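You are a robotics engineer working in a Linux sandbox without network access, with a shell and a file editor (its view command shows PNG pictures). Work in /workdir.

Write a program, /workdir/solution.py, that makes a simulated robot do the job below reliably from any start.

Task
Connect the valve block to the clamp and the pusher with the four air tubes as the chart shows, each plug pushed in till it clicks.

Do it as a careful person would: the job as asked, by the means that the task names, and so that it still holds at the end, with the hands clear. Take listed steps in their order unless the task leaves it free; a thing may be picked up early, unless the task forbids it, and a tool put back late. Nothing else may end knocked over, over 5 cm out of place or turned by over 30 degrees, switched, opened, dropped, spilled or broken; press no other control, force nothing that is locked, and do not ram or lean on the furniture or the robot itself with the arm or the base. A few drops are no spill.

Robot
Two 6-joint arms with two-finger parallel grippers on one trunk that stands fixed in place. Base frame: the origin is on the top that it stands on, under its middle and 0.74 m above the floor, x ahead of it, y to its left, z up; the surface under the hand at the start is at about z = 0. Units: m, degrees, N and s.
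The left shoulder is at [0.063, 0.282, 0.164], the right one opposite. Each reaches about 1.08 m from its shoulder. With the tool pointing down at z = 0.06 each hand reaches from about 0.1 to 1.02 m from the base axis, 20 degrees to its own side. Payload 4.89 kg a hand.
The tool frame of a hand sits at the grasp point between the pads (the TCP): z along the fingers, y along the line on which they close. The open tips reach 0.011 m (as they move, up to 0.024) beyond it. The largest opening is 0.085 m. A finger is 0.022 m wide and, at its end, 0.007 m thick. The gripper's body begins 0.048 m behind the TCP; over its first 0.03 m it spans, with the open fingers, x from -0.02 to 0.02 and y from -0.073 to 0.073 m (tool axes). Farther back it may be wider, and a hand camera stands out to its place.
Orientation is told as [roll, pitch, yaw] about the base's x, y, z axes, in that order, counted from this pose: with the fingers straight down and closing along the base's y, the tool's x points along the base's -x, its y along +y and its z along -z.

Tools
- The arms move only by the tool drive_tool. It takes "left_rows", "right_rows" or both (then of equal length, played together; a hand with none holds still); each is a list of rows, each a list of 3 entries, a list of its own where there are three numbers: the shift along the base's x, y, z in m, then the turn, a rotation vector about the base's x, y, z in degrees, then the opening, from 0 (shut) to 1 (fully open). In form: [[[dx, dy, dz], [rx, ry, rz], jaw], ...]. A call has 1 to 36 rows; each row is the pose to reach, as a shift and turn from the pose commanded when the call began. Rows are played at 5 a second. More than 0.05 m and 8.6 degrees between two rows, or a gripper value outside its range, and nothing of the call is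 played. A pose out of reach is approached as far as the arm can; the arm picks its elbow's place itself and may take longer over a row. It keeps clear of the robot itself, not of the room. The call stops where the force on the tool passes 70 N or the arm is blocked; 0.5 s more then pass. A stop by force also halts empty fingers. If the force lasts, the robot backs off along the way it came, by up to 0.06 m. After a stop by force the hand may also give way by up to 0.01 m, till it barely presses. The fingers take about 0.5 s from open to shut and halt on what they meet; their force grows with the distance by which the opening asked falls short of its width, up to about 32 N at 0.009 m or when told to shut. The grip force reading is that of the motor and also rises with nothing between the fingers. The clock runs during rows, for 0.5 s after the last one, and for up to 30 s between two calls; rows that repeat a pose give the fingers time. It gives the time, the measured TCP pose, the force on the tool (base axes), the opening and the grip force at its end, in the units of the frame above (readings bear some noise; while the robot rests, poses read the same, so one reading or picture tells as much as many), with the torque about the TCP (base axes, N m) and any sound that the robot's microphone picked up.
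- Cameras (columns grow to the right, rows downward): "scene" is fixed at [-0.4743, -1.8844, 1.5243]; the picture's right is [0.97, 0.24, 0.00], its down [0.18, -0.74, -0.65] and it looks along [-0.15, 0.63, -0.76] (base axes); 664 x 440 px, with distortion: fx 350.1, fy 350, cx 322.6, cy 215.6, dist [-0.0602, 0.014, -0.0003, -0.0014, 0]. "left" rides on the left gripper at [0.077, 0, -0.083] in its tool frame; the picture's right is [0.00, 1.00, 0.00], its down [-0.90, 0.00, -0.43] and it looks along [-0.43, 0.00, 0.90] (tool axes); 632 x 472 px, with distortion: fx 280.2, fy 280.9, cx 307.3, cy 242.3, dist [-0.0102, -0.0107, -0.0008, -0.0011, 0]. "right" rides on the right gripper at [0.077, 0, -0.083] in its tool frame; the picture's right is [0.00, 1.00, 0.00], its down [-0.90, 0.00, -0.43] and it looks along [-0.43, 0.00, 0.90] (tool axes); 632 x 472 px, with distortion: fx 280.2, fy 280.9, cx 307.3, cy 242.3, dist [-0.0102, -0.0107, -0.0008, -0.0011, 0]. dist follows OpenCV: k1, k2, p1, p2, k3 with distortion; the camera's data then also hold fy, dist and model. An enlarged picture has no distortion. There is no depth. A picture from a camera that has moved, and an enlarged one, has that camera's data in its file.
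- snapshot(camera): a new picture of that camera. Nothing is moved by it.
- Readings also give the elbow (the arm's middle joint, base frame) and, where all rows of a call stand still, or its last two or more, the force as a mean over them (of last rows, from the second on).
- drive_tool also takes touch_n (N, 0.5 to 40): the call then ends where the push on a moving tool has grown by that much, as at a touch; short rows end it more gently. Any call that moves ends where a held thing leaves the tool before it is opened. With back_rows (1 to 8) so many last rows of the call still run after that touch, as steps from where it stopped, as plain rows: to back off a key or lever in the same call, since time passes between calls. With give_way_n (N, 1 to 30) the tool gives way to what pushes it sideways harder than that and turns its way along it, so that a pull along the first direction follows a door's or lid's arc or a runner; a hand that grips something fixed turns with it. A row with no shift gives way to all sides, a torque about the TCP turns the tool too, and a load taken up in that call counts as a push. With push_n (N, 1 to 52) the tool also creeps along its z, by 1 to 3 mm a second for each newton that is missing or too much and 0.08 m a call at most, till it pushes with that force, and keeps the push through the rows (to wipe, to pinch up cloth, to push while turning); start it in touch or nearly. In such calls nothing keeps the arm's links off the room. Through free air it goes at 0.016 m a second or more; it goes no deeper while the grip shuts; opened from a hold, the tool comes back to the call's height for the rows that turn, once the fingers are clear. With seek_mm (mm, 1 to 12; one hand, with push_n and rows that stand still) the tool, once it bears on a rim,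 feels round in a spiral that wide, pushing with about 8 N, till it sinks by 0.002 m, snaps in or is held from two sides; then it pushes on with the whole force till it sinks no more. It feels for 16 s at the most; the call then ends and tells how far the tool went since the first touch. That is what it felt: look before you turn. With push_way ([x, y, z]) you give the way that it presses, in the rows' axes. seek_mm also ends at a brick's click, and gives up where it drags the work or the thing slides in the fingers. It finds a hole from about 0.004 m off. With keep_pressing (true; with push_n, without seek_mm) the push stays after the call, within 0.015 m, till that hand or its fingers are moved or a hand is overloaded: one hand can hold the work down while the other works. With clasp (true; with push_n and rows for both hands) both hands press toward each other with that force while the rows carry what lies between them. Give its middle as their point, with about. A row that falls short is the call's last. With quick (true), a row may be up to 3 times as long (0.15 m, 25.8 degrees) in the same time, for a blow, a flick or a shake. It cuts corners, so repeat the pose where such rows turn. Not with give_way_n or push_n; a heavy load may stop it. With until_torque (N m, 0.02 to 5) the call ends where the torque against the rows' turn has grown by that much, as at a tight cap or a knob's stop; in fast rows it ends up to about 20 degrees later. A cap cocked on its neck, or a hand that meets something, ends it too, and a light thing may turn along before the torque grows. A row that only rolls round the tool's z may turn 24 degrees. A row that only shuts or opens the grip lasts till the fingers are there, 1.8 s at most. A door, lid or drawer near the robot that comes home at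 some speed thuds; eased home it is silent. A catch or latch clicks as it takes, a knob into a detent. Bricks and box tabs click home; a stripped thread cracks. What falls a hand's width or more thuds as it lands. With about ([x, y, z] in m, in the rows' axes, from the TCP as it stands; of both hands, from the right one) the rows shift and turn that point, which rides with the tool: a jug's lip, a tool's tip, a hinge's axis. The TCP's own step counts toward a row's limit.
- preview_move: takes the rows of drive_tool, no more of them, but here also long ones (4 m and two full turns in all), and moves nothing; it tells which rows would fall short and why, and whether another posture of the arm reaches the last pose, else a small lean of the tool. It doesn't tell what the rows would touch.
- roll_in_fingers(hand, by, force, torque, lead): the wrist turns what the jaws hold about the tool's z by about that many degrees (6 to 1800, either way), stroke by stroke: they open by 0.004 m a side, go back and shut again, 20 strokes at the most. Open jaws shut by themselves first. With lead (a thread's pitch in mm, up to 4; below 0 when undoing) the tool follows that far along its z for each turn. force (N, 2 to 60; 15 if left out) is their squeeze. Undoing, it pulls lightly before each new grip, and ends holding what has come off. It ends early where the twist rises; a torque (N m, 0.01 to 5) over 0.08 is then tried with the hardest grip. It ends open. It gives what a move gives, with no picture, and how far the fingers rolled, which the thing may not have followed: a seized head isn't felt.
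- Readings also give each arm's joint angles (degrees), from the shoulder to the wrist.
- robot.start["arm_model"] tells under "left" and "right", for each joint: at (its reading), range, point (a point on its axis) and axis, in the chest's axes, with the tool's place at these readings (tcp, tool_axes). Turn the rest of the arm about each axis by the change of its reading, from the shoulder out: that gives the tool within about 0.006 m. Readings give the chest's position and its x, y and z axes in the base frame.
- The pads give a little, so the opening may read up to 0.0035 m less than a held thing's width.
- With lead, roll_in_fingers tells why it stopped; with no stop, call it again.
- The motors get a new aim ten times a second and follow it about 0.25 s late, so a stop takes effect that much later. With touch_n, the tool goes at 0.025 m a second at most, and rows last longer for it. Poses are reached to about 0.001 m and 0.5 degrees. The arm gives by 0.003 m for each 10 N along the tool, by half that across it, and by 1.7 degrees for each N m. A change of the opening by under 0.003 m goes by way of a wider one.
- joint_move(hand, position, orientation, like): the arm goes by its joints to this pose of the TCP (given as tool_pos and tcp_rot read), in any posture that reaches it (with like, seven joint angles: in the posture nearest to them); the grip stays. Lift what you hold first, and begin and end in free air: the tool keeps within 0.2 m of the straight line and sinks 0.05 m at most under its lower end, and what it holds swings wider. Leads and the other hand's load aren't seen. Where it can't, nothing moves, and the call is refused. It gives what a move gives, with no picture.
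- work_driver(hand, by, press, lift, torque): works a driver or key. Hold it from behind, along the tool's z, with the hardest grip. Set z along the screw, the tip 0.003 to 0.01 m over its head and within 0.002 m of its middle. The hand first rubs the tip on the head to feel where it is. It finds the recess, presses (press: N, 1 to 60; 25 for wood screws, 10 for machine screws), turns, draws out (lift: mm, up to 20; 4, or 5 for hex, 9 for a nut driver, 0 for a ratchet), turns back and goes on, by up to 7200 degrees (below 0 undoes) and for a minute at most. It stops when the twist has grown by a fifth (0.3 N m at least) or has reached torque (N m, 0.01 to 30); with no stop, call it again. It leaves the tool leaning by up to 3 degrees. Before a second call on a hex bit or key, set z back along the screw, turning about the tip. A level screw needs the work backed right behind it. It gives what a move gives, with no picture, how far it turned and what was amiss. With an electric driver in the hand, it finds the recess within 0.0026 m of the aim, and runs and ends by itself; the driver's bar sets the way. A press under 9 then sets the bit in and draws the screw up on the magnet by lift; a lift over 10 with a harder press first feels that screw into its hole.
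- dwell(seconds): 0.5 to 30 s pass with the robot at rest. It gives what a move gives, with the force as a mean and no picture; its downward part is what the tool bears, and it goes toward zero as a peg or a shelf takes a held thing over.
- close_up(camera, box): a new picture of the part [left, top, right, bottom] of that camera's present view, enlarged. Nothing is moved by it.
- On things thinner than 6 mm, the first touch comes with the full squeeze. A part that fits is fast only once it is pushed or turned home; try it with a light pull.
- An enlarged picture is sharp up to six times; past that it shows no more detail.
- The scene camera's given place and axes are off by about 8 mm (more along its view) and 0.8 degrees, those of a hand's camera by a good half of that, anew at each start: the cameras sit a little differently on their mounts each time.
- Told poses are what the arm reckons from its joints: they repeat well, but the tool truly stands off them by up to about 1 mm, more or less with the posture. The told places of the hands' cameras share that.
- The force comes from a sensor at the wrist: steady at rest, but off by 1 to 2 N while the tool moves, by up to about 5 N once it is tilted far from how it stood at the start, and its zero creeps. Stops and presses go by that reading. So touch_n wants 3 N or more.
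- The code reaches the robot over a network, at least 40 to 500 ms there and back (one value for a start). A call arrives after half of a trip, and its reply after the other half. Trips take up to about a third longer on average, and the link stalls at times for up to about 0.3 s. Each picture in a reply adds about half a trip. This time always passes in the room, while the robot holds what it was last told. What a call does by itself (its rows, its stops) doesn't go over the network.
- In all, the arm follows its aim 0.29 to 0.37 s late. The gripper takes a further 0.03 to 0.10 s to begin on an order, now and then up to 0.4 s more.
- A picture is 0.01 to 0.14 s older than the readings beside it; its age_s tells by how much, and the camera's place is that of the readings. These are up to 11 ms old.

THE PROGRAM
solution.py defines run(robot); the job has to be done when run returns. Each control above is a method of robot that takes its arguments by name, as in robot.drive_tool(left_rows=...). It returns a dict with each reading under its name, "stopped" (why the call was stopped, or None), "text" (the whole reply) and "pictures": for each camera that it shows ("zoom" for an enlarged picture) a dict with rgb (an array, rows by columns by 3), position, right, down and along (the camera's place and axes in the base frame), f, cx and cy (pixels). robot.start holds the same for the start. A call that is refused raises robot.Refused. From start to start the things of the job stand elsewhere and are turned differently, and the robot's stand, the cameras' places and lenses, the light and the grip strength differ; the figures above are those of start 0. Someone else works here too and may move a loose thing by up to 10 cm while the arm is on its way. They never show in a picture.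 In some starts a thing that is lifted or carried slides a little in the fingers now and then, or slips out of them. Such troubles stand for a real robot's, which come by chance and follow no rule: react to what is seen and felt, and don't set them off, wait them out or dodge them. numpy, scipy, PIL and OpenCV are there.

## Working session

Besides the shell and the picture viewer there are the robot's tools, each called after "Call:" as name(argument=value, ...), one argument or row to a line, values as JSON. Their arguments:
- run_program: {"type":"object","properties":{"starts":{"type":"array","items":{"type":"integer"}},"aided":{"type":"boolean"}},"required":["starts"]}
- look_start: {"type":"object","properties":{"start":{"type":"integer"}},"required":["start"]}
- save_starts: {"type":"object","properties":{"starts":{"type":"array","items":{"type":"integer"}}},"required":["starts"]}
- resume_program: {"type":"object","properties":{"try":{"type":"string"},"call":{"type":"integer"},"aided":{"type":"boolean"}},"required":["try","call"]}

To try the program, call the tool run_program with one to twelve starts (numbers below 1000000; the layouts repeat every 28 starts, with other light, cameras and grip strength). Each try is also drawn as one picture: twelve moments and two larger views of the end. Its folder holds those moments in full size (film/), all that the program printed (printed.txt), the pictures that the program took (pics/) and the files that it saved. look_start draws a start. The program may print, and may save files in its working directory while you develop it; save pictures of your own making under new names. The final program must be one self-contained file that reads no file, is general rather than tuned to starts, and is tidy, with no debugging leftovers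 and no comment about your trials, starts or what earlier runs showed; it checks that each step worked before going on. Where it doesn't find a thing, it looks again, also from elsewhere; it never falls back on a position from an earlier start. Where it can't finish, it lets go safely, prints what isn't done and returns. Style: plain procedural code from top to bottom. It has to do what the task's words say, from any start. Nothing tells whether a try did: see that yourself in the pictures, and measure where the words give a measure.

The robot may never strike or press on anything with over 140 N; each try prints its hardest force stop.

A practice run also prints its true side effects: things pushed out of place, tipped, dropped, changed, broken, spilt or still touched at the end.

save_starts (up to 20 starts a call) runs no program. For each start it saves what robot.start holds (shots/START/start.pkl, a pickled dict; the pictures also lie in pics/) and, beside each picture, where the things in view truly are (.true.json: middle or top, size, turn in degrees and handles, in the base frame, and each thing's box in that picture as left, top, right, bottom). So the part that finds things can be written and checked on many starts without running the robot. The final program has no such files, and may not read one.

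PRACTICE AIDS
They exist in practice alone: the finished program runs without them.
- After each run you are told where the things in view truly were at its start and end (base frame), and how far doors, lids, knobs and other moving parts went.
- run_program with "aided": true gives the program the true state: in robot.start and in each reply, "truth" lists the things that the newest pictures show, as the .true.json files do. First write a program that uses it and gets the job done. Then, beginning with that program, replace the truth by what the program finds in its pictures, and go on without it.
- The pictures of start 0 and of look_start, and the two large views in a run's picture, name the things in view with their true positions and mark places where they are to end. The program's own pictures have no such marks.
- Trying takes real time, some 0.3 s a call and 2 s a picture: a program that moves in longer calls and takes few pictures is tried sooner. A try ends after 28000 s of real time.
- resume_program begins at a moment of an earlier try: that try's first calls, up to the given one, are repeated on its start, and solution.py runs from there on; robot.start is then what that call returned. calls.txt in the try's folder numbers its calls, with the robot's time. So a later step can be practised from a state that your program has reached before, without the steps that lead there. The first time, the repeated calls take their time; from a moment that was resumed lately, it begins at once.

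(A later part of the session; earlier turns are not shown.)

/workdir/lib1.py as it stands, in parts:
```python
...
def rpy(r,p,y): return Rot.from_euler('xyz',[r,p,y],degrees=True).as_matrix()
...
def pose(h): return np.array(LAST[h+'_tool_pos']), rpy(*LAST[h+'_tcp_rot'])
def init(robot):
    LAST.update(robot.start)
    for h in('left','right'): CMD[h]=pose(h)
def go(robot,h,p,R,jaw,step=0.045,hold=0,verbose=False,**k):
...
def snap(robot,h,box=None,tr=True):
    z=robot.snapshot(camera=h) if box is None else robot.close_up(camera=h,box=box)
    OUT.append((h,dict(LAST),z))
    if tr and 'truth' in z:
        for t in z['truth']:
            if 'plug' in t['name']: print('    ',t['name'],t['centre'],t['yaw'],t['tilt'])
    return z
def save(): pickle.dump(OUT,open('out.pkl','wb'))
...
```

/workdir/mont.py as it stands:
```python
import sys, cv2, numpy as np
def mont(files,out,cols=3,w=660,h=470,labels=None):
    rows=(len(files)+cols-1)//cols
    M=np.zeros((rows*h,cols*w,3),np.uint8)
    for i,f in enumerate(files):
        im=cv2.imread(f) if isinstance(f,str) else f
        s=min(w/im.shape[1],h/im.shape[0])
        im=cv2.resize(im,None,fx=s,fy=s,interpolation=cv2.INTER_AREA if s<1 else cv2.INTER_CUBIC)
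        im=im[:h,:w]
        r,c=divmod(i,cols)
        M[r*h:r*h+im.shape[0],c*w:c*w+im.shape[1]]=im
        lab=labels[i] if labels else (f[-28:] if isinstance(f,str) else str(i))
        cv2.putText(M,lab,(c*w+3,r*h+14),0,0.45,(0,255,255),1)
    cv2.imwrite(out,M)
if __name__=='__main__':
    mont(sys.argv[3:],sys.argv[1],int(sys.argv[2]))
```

View /workdir/tmp/a.png

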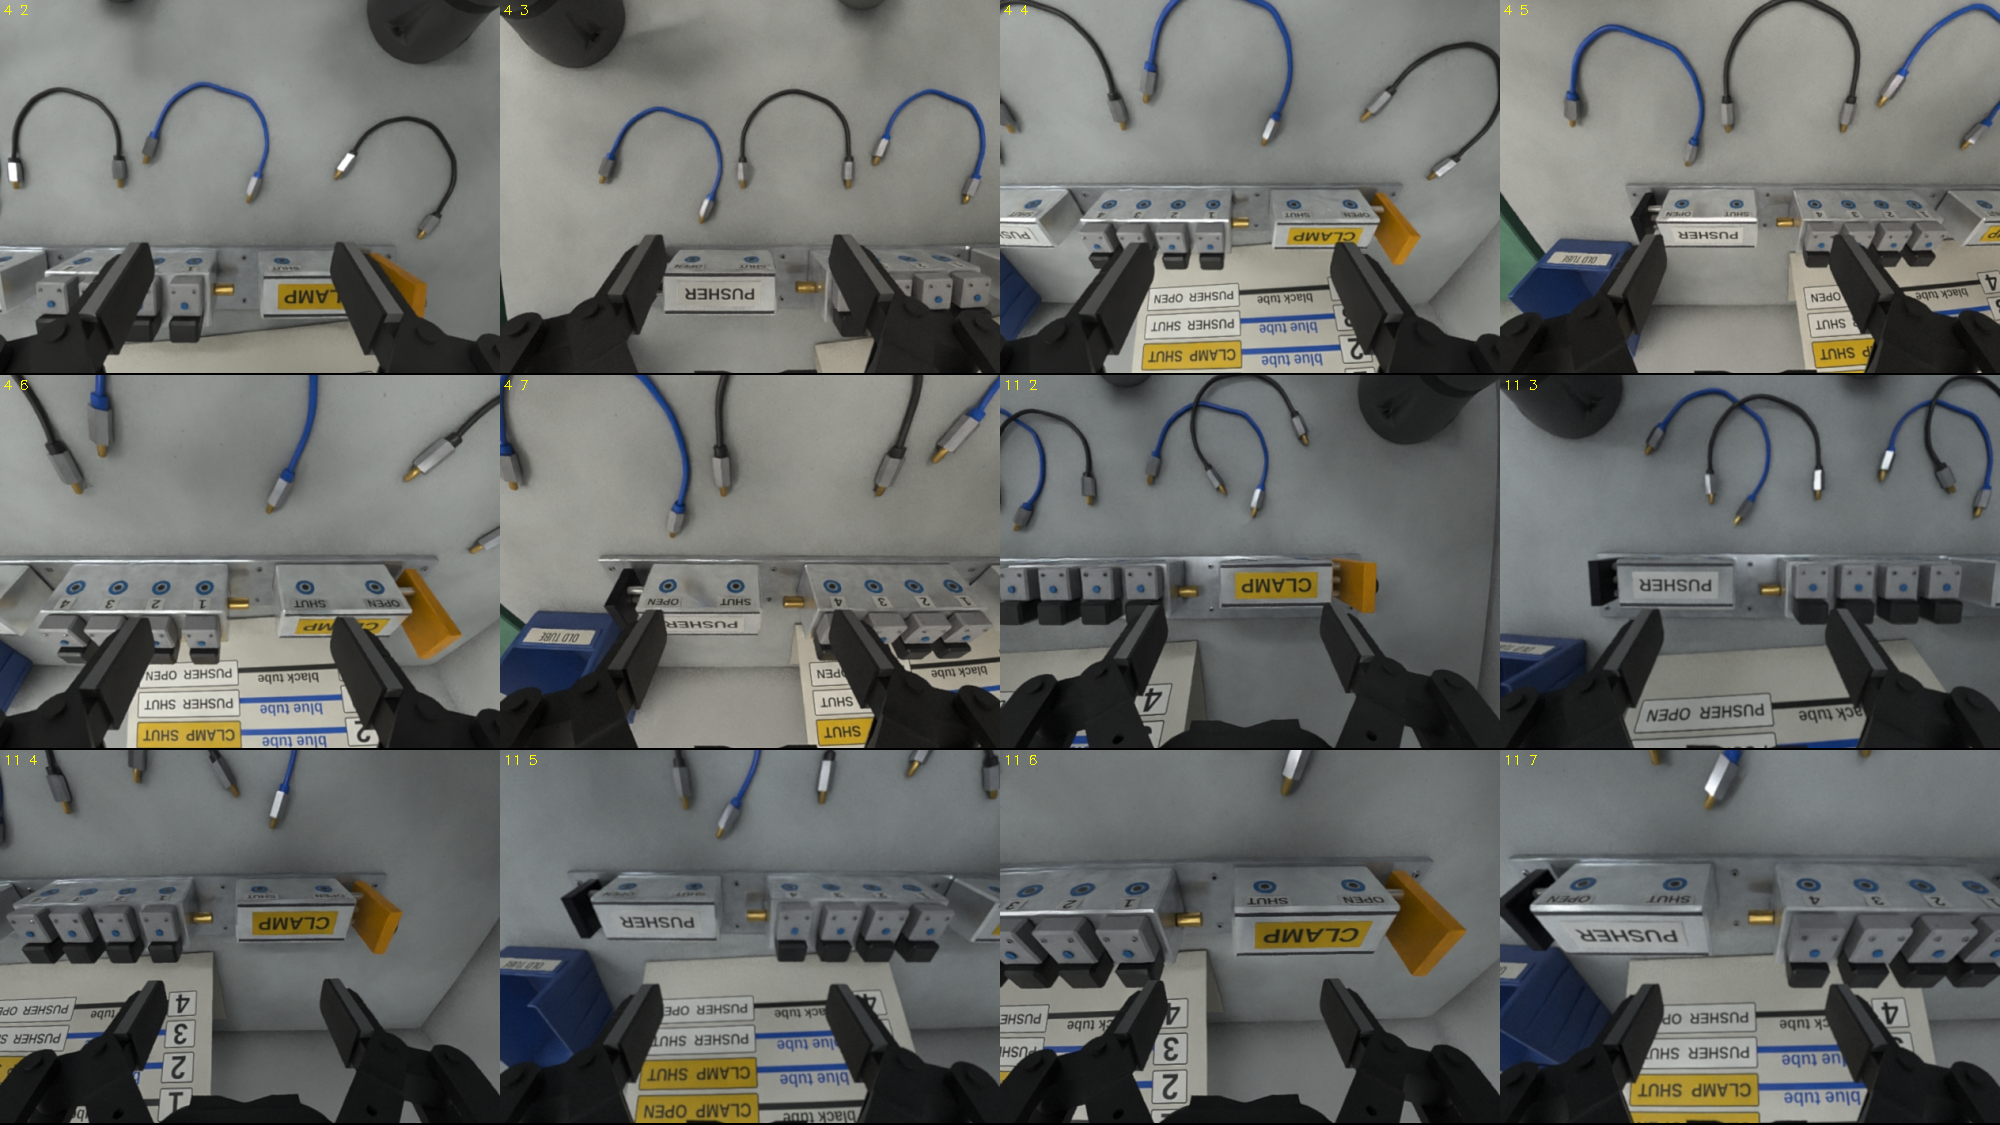

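```bash
cd /workdir; cat > kin.py <<'E'
import numpy as np
def ik(h,p,R):
    """R: full tool matrix. returns dict"""
    s=1 if h=='left' else -1
    base=np.array([0.06,0.42*s,0.164]); a=R[:,2]
    W=p-0.242*a-base
    rho=np.hypot(W[0],W[1])
    if rho<0.14: return None
    th=np.arctan2(W[1],W[0])+s*np.arcsin(0.134/rho)
    u=np.array([np.cos(th),np.sin(th),0]); n=np.array([-u[1],u[0],0])
    k=np.cross(a,n); k/=np.linalg.norm(k)
    if k@u<0: k=-k
    V=W-0.1*k; r,z=V@u,V[2]; D=np.hypot(r,z)
    c=(D*D-0.425**2-0.392**2)/(2*0.425*0.392)
    if abs(c)>1: return None
    q3=np.arccos(c); el=np.arctan2(z,r)+np.arctan2(0.392*np.sin(q3),0.425+0.392*np.cos(q3))
    E=base+0.425*(np.cos(el)*u+[0,0,np.sin(el)])-s*0.007*n
    return dict(th=np.degrees(th),q2=90-np.degrees(el),q3=np.degrees(q3),r=r,E=E,V=base+r*u+[0,0,z])
E
python3 - <<'E'
import pickle,numpy as np,re
from kin import ik
from lib1 import rpy
R0=np.diag([-1.,1,-1])
print(ik('left',np.array([0.29, 0.1502, 0.2405]),rpy(0,-10,0)@R0))
res=pickle.load(open('runs/009_start0/out.pkl','rb'))
print(res[0][-1])
for e in res:
    if len(e)==5:
        pit,yaw,ang,r,t=e; p=np.array([0.06+r*np.cos(np.radians(ang)),-0.42+r*np.sin(np.radians(ang)),0.0265])
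    else:
        x,y,t=e; p=np.array([x,y,.0265]);pit=-10;yaw=0
    k=ik('right',p,rpy(0,pit,yaw)@R0)
    if len(e)==5 and t.startswith('every') and k['q3']<156: continue
    print(e[:-1],None if k is None else (round(k['th']),round(k['q2']),round(k['q3']),round(k['r'],3)),t[:110].replace('\n',' '))
E
```

```text
{'th': np.float64(-31.085576203075362), 'q2': np.float64(-25.2642431525437), 'q3': np.float64(127.70614154818858), 'r': np.float64(0.20140661042187433), 'E': array([-0.099 ,  0.5077,  0.5483]), 'V': array([0.2325, 0.316 , 0.4639])}
right hand would fall short: row 2 (row 2: the arm would meet the robot's body; short by 0.032 m and 0.0 degrees; no clear posture reaches the last pose from here; it does with the tool turned by [0.0, 15.0, 0.0] degrees about the base axes)
(0, -90, 0, 0.22) (-38, -31, 163, np.float64(0.074)) right hand would fall short: row 2 (row 2: the arm would meet the robot's body; short by 0.032 m and 0.0 degre
(0, -90, 0, 0.25) (-32, -20, 159, np.float64(0.111)) every row is in reach
(0, -90, 45, 0.22) (7, -31, 163, np.float64(0.074)) right hand would fall short: row 2 (row 2: the arm would meet the robot's body; short by 0.031 m and 0.0 degre
(0, -90, 45, 0.25) (13, -20, 159, np.float64(0.111)) every row is in reach
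(0, 0, 0, 0.22) (-38, -31, 163, np.float64(0.074)) right hand would fall short: row 2 (row 2: the arm would meet the robot's body; short by 0.032 m and 0.0 degre
(0, 0, 0, 0.25) (-32, -20, 159, np.float64(0.111)) every row is in reach
(0, 0, 45, 0.22) (7, -31, 163, np.float64(0.074)) right hand would fall short: row 2 (row 2: the arm would meet the robot's body; short by 0.075 m and 0.0 degre
(0, 0, 45, 0.25) (13, -20, 159, np.float64(0.111)) every row is in reach
(0, 45, 0, 0.22) (-38, -31, 163, np.float64(0.074)) right hand would fall short: row 2 (row 2: the arm would meet the robot's body; short by 0.032 m and 0.0 degre
(0, 45, 0, 0.25) (-32, -20, 159, np.float64(0.111)) every row is in reach
(0, 45, 45, 0.22) (7, -31, 163, np.float64(0.074)) right hand would fall short: row 2 (row 2: the arm would meet the robot's body; short by 0.032 m and 0.0 degre
(0, 45, 45, 0.25) (13, -20, 159, np.float64(0.111)) every row is in reach
(0, 90, 0, 0.22) (-38, -31, 163, np.float64(0.074)) right hand would fall short: row 2 (row 2: the arm would meet the robot's body; short by 0.032 m and 0.0 degre
(0, 90, 0, 0.25) (-32, -20, 159, np.float64(0.111)) every row is in reach
(0, 90, 45, 0.22) (7, -31, 163, np.float64(0.074)) right hand would fall short: row 2 (row 2: the arm would meet the robot's body; short by 0.032 m and 0.0 degre
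(0, 90, 45, 0.25) (13, -20, 159, np.float64(0.111)) every row is in reach
(-10, -90, 0, 0.22) (-26, -26, 163, np.float64(0.08)) right hand would fall short: row 2 (row 2: the arm would meet the robot's body; short by 0.04 m and 0.0 degree
(-10, -90, 0, 0.25) (-22, -16, 160, np.float64(0.115)) right hand would fall short: row 2 (row 2: the arm would meet the robot's body; short by 0.005 m and 0.0 degre
(-10, -90, 45, 0.22) (20, -21, 159, np.float64(0.113)) every row is in reach
(-10, 0, 0, 0.22) (-49, -52, 168, np.float64(0.018)) right hand would fall short: row 2 (row 2: the arm would meet the robot's body; short by 0.109 m and 0.0 degre
(-10, 0, 0, 0.25) (-40, -30, 166, np.float64(0.06)) right hand would fall short: row 2 (row 2: the arm would meet the robot's body; short by 0.057 m and 0.0 degre
(-10, 0, 0, 0.28) (-34, -18, 162, np.float64(0.098)) right hand would fall short: row 2 (row 2: the arm would meet the robot's body; short by 0.032 m and 0.0 degre
(-10, 0, 0, 0.31) (-30, -10, 158, np.float64(0.133)) every row is in reach
(-10, 0, 45, 0.22) (10, -38, 168, np.float64(0.04)) right hand would fall short: row 2 (row 2: the arm would meet the robot's body; short by 0.109 m and 0.0 degre
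(-10, 0, 45, 0.25) (16, -23, 164, np.float64(0.079)) right hand would fall short: row 2 (row 2: the arm would meet the robot's body; short by 0.049 m and 0.0 degre
(-10, 0, 45, 0.28) (20, -13, 160, np.float64(0.115)) right hand would fall short: row 2 (row 2: the arm would meet the robot's body; short by 0.014 m and 0.0 degre
(-10, 0, 45, 0.31) (23, -7, 156, np.float64(0.149)) every row is in reach
(-10, 45, 0, 0.22) (-53, -45, 165, np.float64(0.038)) right hand would fall short: row 1, 2 (row 1: the arm would meet the robot's body; short by 0.023 m and 4.0 de
(-10, 45, 0, 0.25) (-45, -29, 163, np.float64(0.077)) right hand would fall short: row 2 (row 2: the arm would meet the robot's body; short by 0.034 m and 0.0 degre
(-10, 45, 0, 0.28) (-39, -18, 159, np.float64(0.113)) right hand would fall short: row 2 (row 2: the arm would meet the robot's body; short by 0.004 m and 0.0 degre
(-10, 45, 45, 0.22) (-4, -52, 168, np.float64(0.018)) right hand would fall short: row 2 (row 2: the arm would meet the robot's body; short by 0.109 m and 0.0 degre
(-10, 45, 45, 0.25) (5, -30, 166, np.float64(0.06)) right hand would fall short: row 2 (row 2: the arm would meet the robot's body; short by 0.057 m and 0.0 degre
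(-10, 45, 45, 0.28) (11, -18, 162, np.float64(0.098)) right hand would fall short: row 2 (row 2: the arm would meet the robot's body; short by 0.032 m and 0.0 degre
(-10, 45, 45, 0.31) (15, -10, 158, np.float64(0.133)) every row is in reach
(-10, 90, 0, 0.22) (-48, -32, 161, np.float64(0.08)) right hand would fall short: row 2 (row 2: the arm would meet the robot's body; short by 0.018 m and 0.0 degre
(-10, 90, 0, 0.25) (-41, -21, 158, np.float64(0.116)) every row is in reach
(-10, 90, 45, 0.22) (-8, -45, 165, np.float64(0.038)) right hand would fall short: row 1, 2 (row 1: the arm would meet the robot's body; short by 0.016 m and 6.0 de
(-10, 90, 45, 0.25) (0, -29, 163, np.float64(0.077)) right hand would fall short: row 2 (row 2: the arm would meet the robot's body; short by 0.034 m and 0.0 degre
(-10, 90, 45, 0.28) (6, -18, 159, np.float64(0.113)) right hand would fall short: row 2 (row 2: the arm would meet the robot's body; short by 0.004 m and 0.0 degre
(0.12, 0.0) (69, 10, 135, np.float64(0.299)) right hand would fall short: row 2 (row 2: the arm would meet the robot's body; short by 0.044 m and 0.0 degre
(0.16, 0.0) (64, 11, 135, np.float64(0.303)) every row is in reach
(0.2, 0.0) (59, 12, 134, np.float64(0.31)) every row is in reach
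(0.25, 0.0) (53, 14, 131, np.float64(0.325)) every row is in reach
(0.3, 0.0) (48, 16, 128, np.float64(0.345)) every row is in reach
(0.38, 0.0) (41, 20, 122, np.float64(0.386)) every row is in reach
(0.12, 0.15) (75, 26, 111, np.float64(0.454)) right hand would fall short: row 1, 2 (row 1: the arm would meet the other arm; short by 0.024 m and 0.0 degre
(0.16, 0.15) (71, 26, 110, np.float64(0.457)) right hand would fall short: row 2 (row 2: the arm would meet the other arm; short by 0.108 m and 0.0 degrees;
(0.2, 0.15) (67, 27, 110, np.float64(0.463)) every row is in reach
(0.25, 0.15) (62, 28, 108, np.float64(0.474)) every row is in reach
(0.3, 0.15) (58, 30, 105, np.float64(0.489)) every row is in reach
(0.38, 0.15) (52, 33, 100, np.float64(0.52)) every row is in reach
(0.12, 0.25) (77, 36, 93, np.float64(0.557)) right hand would fall short: row 1, 2 (row 1: the arm would meet the other arm; short by 0.092 m and 2.0 degre
(0.16, 0.25) (74, 37, 92, np.float64(0.559)) right hand would fall short: row 1, 2 (row 1: the arm would meet the other arm; short by 0.072 m and 1.0 degre
(0.2, 0.25) (70, 37, 91, np.float64(0.564)) right hand would fall short: row 1, 2 (row 1: the arm would meet the other arm; short by 0.054 m and 1.0 degre
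(0.25, 0.25) (66, 38, 89, np.float64(0.573)) right hand would fall short: row 1, 2 (row 1: the arm would meet the other arm; short by 0.015 m and 0.0 degre
(0.3, 0.25) (62, 40, 87, np.float64(0.586)) every row is in reach
(0.38, 0.25) (57, 43, 81, np.float64(0.613)) every row is in reach
(0.12, 0.3) (78, 42, 82, np.float64(0.608)) right hand would fall short: row 1, 2 (row 1: the arm would meet the other arm; short by 0.131 m and 3.0 degre
(0.16, 0.3) (75, 42, 82, np.float64(0.61)) right hand would fall short: row 1, 2 (row 1: the arm would meet the other arm; short by 0.113 m and 2.0 degre
(0.2, 0.3) (72, 43, 81, np.float64(0.614)) right hand would fall short: row 1, 2 (row 1: the arm would meet the other arm; short by 0.09 m and 2.0 degree
(0.25, 0.3) (68, 44, 79, np.float64(0.623)) right hand would fall short: row 1, 2 (row 1: the arm would meet the other arm; short by 0.027 m and 1.0 degre
(0.3, 0.3) (64, 45, 77, np.float64(0.635)) every row is in reach
(0.38, 0.3) (59, 48, 71, np.float64(0.66)) every row is in reach
(0.12, 0.35) (79, 48, 71, np.float64(0.659)) right hand would fall short: row 1, 2 (row 1: the arm would meet the other arm; short by 0.174 m and 2.0 degre
(0.16, 0.35) (76, 48, 70, np.float64(0.661)) right hand would fall short: row 1, 2 (row 1: the arm would meet the other arm; short by 0.151 m and 2.0 degre
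(0.2, 0.35) (73, 49, 70, np.float64(0.665)) right hand would fall short: row 1, 2 (row 1: the arm would meet the other arm; short by 0.118 m and 2.0 degre
(0.25, 0.35) (69, 50, 68, np.float64(0.673)) right hand would fall short: row 2 (row 2: the arm would meet the other arm; short by 0.091 m and 0.0 degrees;
(0.3, 0.35) (66, 51, 65, np.float64(0.684)) every row is in reach
(0.38, 0.35) (61, 55, 58, np.float64(0.708)) every row is in reach
(0.12, 0.4) (79, 55, 58, np.float64(0.709)) right hand would fall short: row 1, 2 (row 1: the arm would meet the other arm; short by 0.213 m and 3.0 degre
(0.16, 0.4) (77, 55, 57, np.float64(0.711)) right hand would fall short: row 1, 2 (row 1: the arm would meet the other arm; short by 0.185 m and 3.0 degre
(0.2, 0.4) (74, 56, 56, np.float64(0.715)) right hand would fall short: row 1, 2 (row 1: the arm would meet the other arm; short by 0.135 m and 3.0 degre
(0.25, 0.4) (71, 57, 54, np.float64(0.723)) right hand would fall short: row 2 (row 2: the arm would meet the other arm; short by 0.105 m and 0.0 degrees;
(0.3, 0.4) (67, 59, 50, np.float64(0.733)) every row is in reach
(0.38, 0.4) (62, 63, 43, np.float64(0.756)) every row is in reach
(0.12, 0.45) (80, 63, 41, np.float64(0.76)) right hand would fall short: row 1, 2 (row 1: the arm would meet the other arm; short by 0.248 m and 3.0 degre
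(0.16, 0.45) (77, 64, 40, np.float64(0.762)) right hand would fall short: row 1, 2 (row 1: the arm would meet the other arm; short by 0.211 m and 3.0 degre
(0.2, 0.45) (75, 64, 39, np.float64(0.765)) right hand would fall short: row 1, 2 (row 1: the arm would meet the other arm; short by 0.081 m and 1.0 degre
(0.25, 0.45) (72, 66, 35, np.float64(0.772)) right hand would fall short: row 2 (row 2: the arm would meet the other arm; short by 0.077 m and 0.0 degrees;
(0.3, 0.45) (69, 68, 31, np.float64(0.782)) every row is in reach
(0.38, 0.45) (64, 76, 16, np.float64(0.804)) right hand would fall short: row 1, 2 (row 1: joint 3 at its end (1 is at the shoulder); short by 0.017 m and 
```

```bash
cd /workdir; cat lib1.py > solution.py; cat >> solution.py <<'E'
def run(robot):
    import io,contextlib
    init(robot)
    def q(*a,**k):
        with contextlib.redirect_stdout(io.StringIO()): return go(*a,**k)
    q(robot,'left',[0.36,0.0,0.20],rpy(0,-10,-80),1)
    h='right'
    c=np.array([0.296,-0.198,0.0075]); yaw=-18; pit=0
    d=rpy(0,0,yaw)@[1,0,0]
    R=rpy(0,pit,yaw)
    tz=R@[0,0,-1]
    g=c+d*(0.0115-0.018)-tz*(0.0252-0.0075)/-tz[2]
    q(robot,h,g+[0,0,0.08],R,0.4)
    q(robot,h,g,R,0.4,step=0.02,hold=1)
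    go(robot,h,g,R,0.,hold=4)
    q(robot,h,g+[0,0,0.05],R,0.,step=0.01,hold=1); snap(robot,h,[227,250,387,370],tr=False)
    off=R.T@(c+d*0.0235+[0,0,0.001]-g)
    S=np.array([0.4056,-0.1596,0.050])
    for dy,dz,dp,dw in [(0,0,0,0),(1.5,0,0,0),(-1.5,0,0,0),(2.5,0,0,0),(-2.5,0,0,0),(3.5,0,0,0),(0,1.5,0,0),(0,-1.5,0,0),(0,2.5,0,0),(0,-2.5,0,0),(0,3.5,0,0),(0,-3.5,0,0),(0,0,-6,0),(0,0,0,6),(0,0,-12,0)]:
        R2=rpy(0,pit+dp,dw); p=S-R2@off+[0,dy*1e-3,dz*1e-3]
        q(robot,h,p-[0.008,0,0],R2,0.,step=0.02,hold=1)
        r=q(robot,h,p+[0.006,0,0],R2,0.,step=0.001,hold=1)
        print((dy,dz,dp,dw),np.round((pose(h)[0]+pose(h)[1]@off-S)*1000,1),r[h+'_contact_force'],r.get('heard'))
        q(robot,h,p-[0.008,0,0],R2,0.,step=0.005,hold=1)
    snap(robot,h,[227,250,387,370],tr=False)
    q(robot,h,[0.33,-0.2,0.2],rpy(0,0,0),0.,step=0.02,hold=3); snap(robot,'left')
    q(robot,h,[0.33,-0.2,0.36],rpy(0,0,0),0.,step=0.02,hold=6); snap(robot,'left',tr=False); snap(robot,'right')
    q(robot,h,[0.33,-0.2,0.45],rpy(0,0,0),0.,step=0.02,hold=6); snap(robot,'left',tr=False); snap(robot,'right')
    save()
E
```

```text
(no output)
```

Call:
run_program(
  starts=[0],
  aided=true,
)

```text
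start 0: the program ran to its end; ended at 132 s after 60 calls; force stops 0; side effects: plug tb blue1 b is still touched; picture: runs/010_start0/film.png
truly, at the start (base frame, m): blue air tube middle [0.222, -0.033, 0.006]; blue tube plug middle [0.328, -0.067, 0.007], turned -62.0 degrees; blue tube plug middle [0.263, 0.073, 0.007], turned -66.0 degrees; blue air tube middle [0.194, -0.249, 0.003]; blue tube plug middle [0.247, -0.35, 0.007], turned -108.0 degrees; blue tube plug middle [0.296, -0.198, 0.007], turned -108.0 degrees; black air tube middle [0.214, 0.389, 0.003]; black tube plug middle [0.279, 0.296, 0.007], turned -101.0 degrees; black air tube middle [0.233, -0.06, 0.003]; black tube plug middle [0.305, -0.145, 0.007], turned -93.0 degrees; black tube plug middle [0.322, 0.009, 0.007], turned -97.0 degrees; tubing chart middle [0.66, 0.028, 0.133], turned -87.0 degrees
truly, at the end (base frame, m): blue air tube middle [0.222, -0.033, 0.006]; blue tube plug middle [0.328, -0.067, 0.007], turned -62.0 degrees; blue tube plug middle [0.263, 0.073, 0.007], turned -66.0 degrees; blue air tube middle [0.246, -0.224, 0.329]; blue tube plug middle [0.262, -0.261, 0.181], turned 162.0 degrees; blue tube plug middle [0.336, -0.2, 0.433], turned -90.0 degrees; black air tube middle [0.214, 0.389, 0.003]; black tube plug middle [0.279, 0.296, 0.007], turned -101.0 degrees; black air tube middle [0.233, -0.06, 0.003]; black tube plug middle [0.305, -0.145, 0.007], turned -93.0 degrees; black tube plug middle [0.322, 0.009, 0.007], turned -97.0 degrees; tubing chart middle [0.66, 0.028, 0.133], turned -87.0 degrees
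r [ 0.2898 -0.196   0.0252] -> [0.2894, -0.1957, 0.025] [0.1, -0.1, -18.0] F [-0.4, 0.1, 0.3] T [-0.03, -0.05, 0.01] 0.0168 31.8 9.5 {'stopped': None}
(0, 0, 0, 0) [ 5.2 -0.6  0.6] [-5.5, -2.5, 3.6] None
(1.5, 0, 0, 0) [-1.3  1.3 -1.2] [-21.6, -2.3, 2.4] None
(-1.5, 0, 0, 0) [ 4.7 -0.7  0.6] [-4.4, 1.3, 1.0] None
(2.5, 0, 0, 0) [-1.1  2.6 -1.6] [-22.5, 0.6, 2.7] None
(-2.5, 0, 0, 0) [ 5.1 -0.9 -0.1] [-4.4, 4.6, 0.1] None
(3.5, 0, 0, 0) [-0.9  3.3 -1.5] [-22.2, 0.3, 3.5] None
(0, 1.5, 0, 0) [ 4.4 -0.7 -0. ] [-3.7, -1.8, -4.1] None
(0, -1.5, 0, 0) [ 5.2 -0.5 -0.5] [-4.2, -2.6, 3.2] None
(0, 2.5, 0, 0) [-0.7  0.2  1.8] [-20.2, 0.9, 2.0] None
(0, -2.5, 0, 0) [-0.8  0.  -3.5] [-19.3, -1.6, 4.2] None
(0, 3.5, 0, 0) [-0.4  0.   2. ] [-19.6, -1.8, 2.2] None
(0, -3.5, 0, 0) [-0.5  0.1 -4.2] [-20.1, -1.6, 4.6] None
(0, 0, -6, 0) [ 3.7 -0.6 -0.3] [-6.8, -2.8, 2.5] None
(0, 0, 0, 6) [ 4.3 -0.5 -0.4] [-4.6, -2.0, -1.4] None
(0, 0, -12, 0) [ 2.8 -0.8 -0.3] [-9.5, -2.5, 3.0] None
     blue tube plug [0.328, -0.067, 0.007] -62.0 90
     blue tube plug [0.263, 0.073, 0.007] -66.0 90
     blue tube plug [0.256, -0.356, 0.01] -167.0 72
     blue tube plug [0.336, -0.2, 0.183] -90.0 92
     black tube plug [0.279, 0.296, 0.007] -101.0 90
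     black tube plug [0.305, -0.145, 0.007] -93.0 90
     black tube plug [0.322, 0.009, 0.007] -97.0 90
     blue tube plug [0.328, -0.067, 0.007] -62.0 90
     blue tube plug [0.263, 0.073, 0.007] -66.0 90
     blue tube plug [0.261, -0.262, 0.091] 162.0 30
     blue tube plug [0.336, -0.2, 0.343] -90.0 92
     black tube plug [0.279, 0.296, 0.007] -101.0 90
     black tube plug [0.305, -0.145, 0.007] -93.0 90
     black tube plug [0.322, 0.009, 0.007] -97.0 90
     blue tube plug [0.328, -0.067, 0.007] -62.0 90
     blue tube plug [0.263, 0.073, 0.007] -66.0 90
     blue tube plug [0.262, -0.261, 0.181] 162.0 30
     blue tube plug [0.336, -0.2, 0.433] -90.0 92
     black tube plug [0.279, 0.296, 0.007] -101.0 90
     black tube plug [0.305, -0.145, 0.007] -93.0 90
     black tube plug [0.322, 0.009, 0.007] -97.0 90
```

```bash
cd /workdir; d=$(ls -d runs/* | tail -1); echo $d; head -16 $d/printed.txt; python3 mont.py tmp/a.png 3 $(ls $d/pics/*.png | tail -6)
```

```text
runs/010_start0
r [ 0.2898 -0.196   0.0252] -> [0.2894, -0.1957, 0.025] [0.1, -0.1, -18.0] F [-0.4, 0.1, 0.3] T [-0.03, -0.05, 0.01] 0.0168 31.8 9.5 {'stopped': None}
(0, 0, 0, 0) [ 5.2 -0.6  0.6] [-5.5, -2.5, 3.6] None
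(1.5, 0, 0, 0) [-1.3  1.3 -1.2] [-21.6, -2.3, 2.4] None
(-1.5, 0, 0, 0) [ 4.7 -0.7  0.6] [-4.4, 1.3, 1.0] None
(2.5, 0, 0, 0) [-1.1  2.6 -1.6] [-22.5, 0.6, 2.7] None
(-2.5, 0, 0, 0) [ 5.1 -0.9 -0.1] [-4.4, 4.6, 0.1] None
(3.5, 0, 0, 0) [-0.9  3.3 -1.5] [-22.2, 0.3, 3.5] None
(0, 1.5, 0, 0) [ 4.4 -0.7 -0. ] [-3.7, -1.8, -4.1] None
(0, -1.5, 0, 0) [ 5.2 -0.5 -0.5] [-4.2, -2.6, 3.2] None
(0, 2.5, 0, 0) [-0.7  0.2  1.8] [-20.2, 0.9, 2.0] None
(0, -2.5, 0, 0) [-0.8  0.  -3.5] [-19.3, -1.6, 4.2] None
(0, 3.5, 0, 0) [-0.4  0.   2. ] [-19.6, -1.8, 2.2] None
(0, -3.5, 0, 0) [-0.5  0.1 -4.2] [-20.1, -1.6, 4.6] None
(0, 0, -6, 0) [ 3.7 -0.6 -0.3] [-6.8, -2.8, 2.5] None
(0, 0, 0, 6) [ 4.3 -0.5 -0.4] [-4.6, -2.0, -1.4] None
(0, 0, -12, 0) [ 2.8 -0.8 -0.3] [-9.5, -2.5, 3.0] None
```

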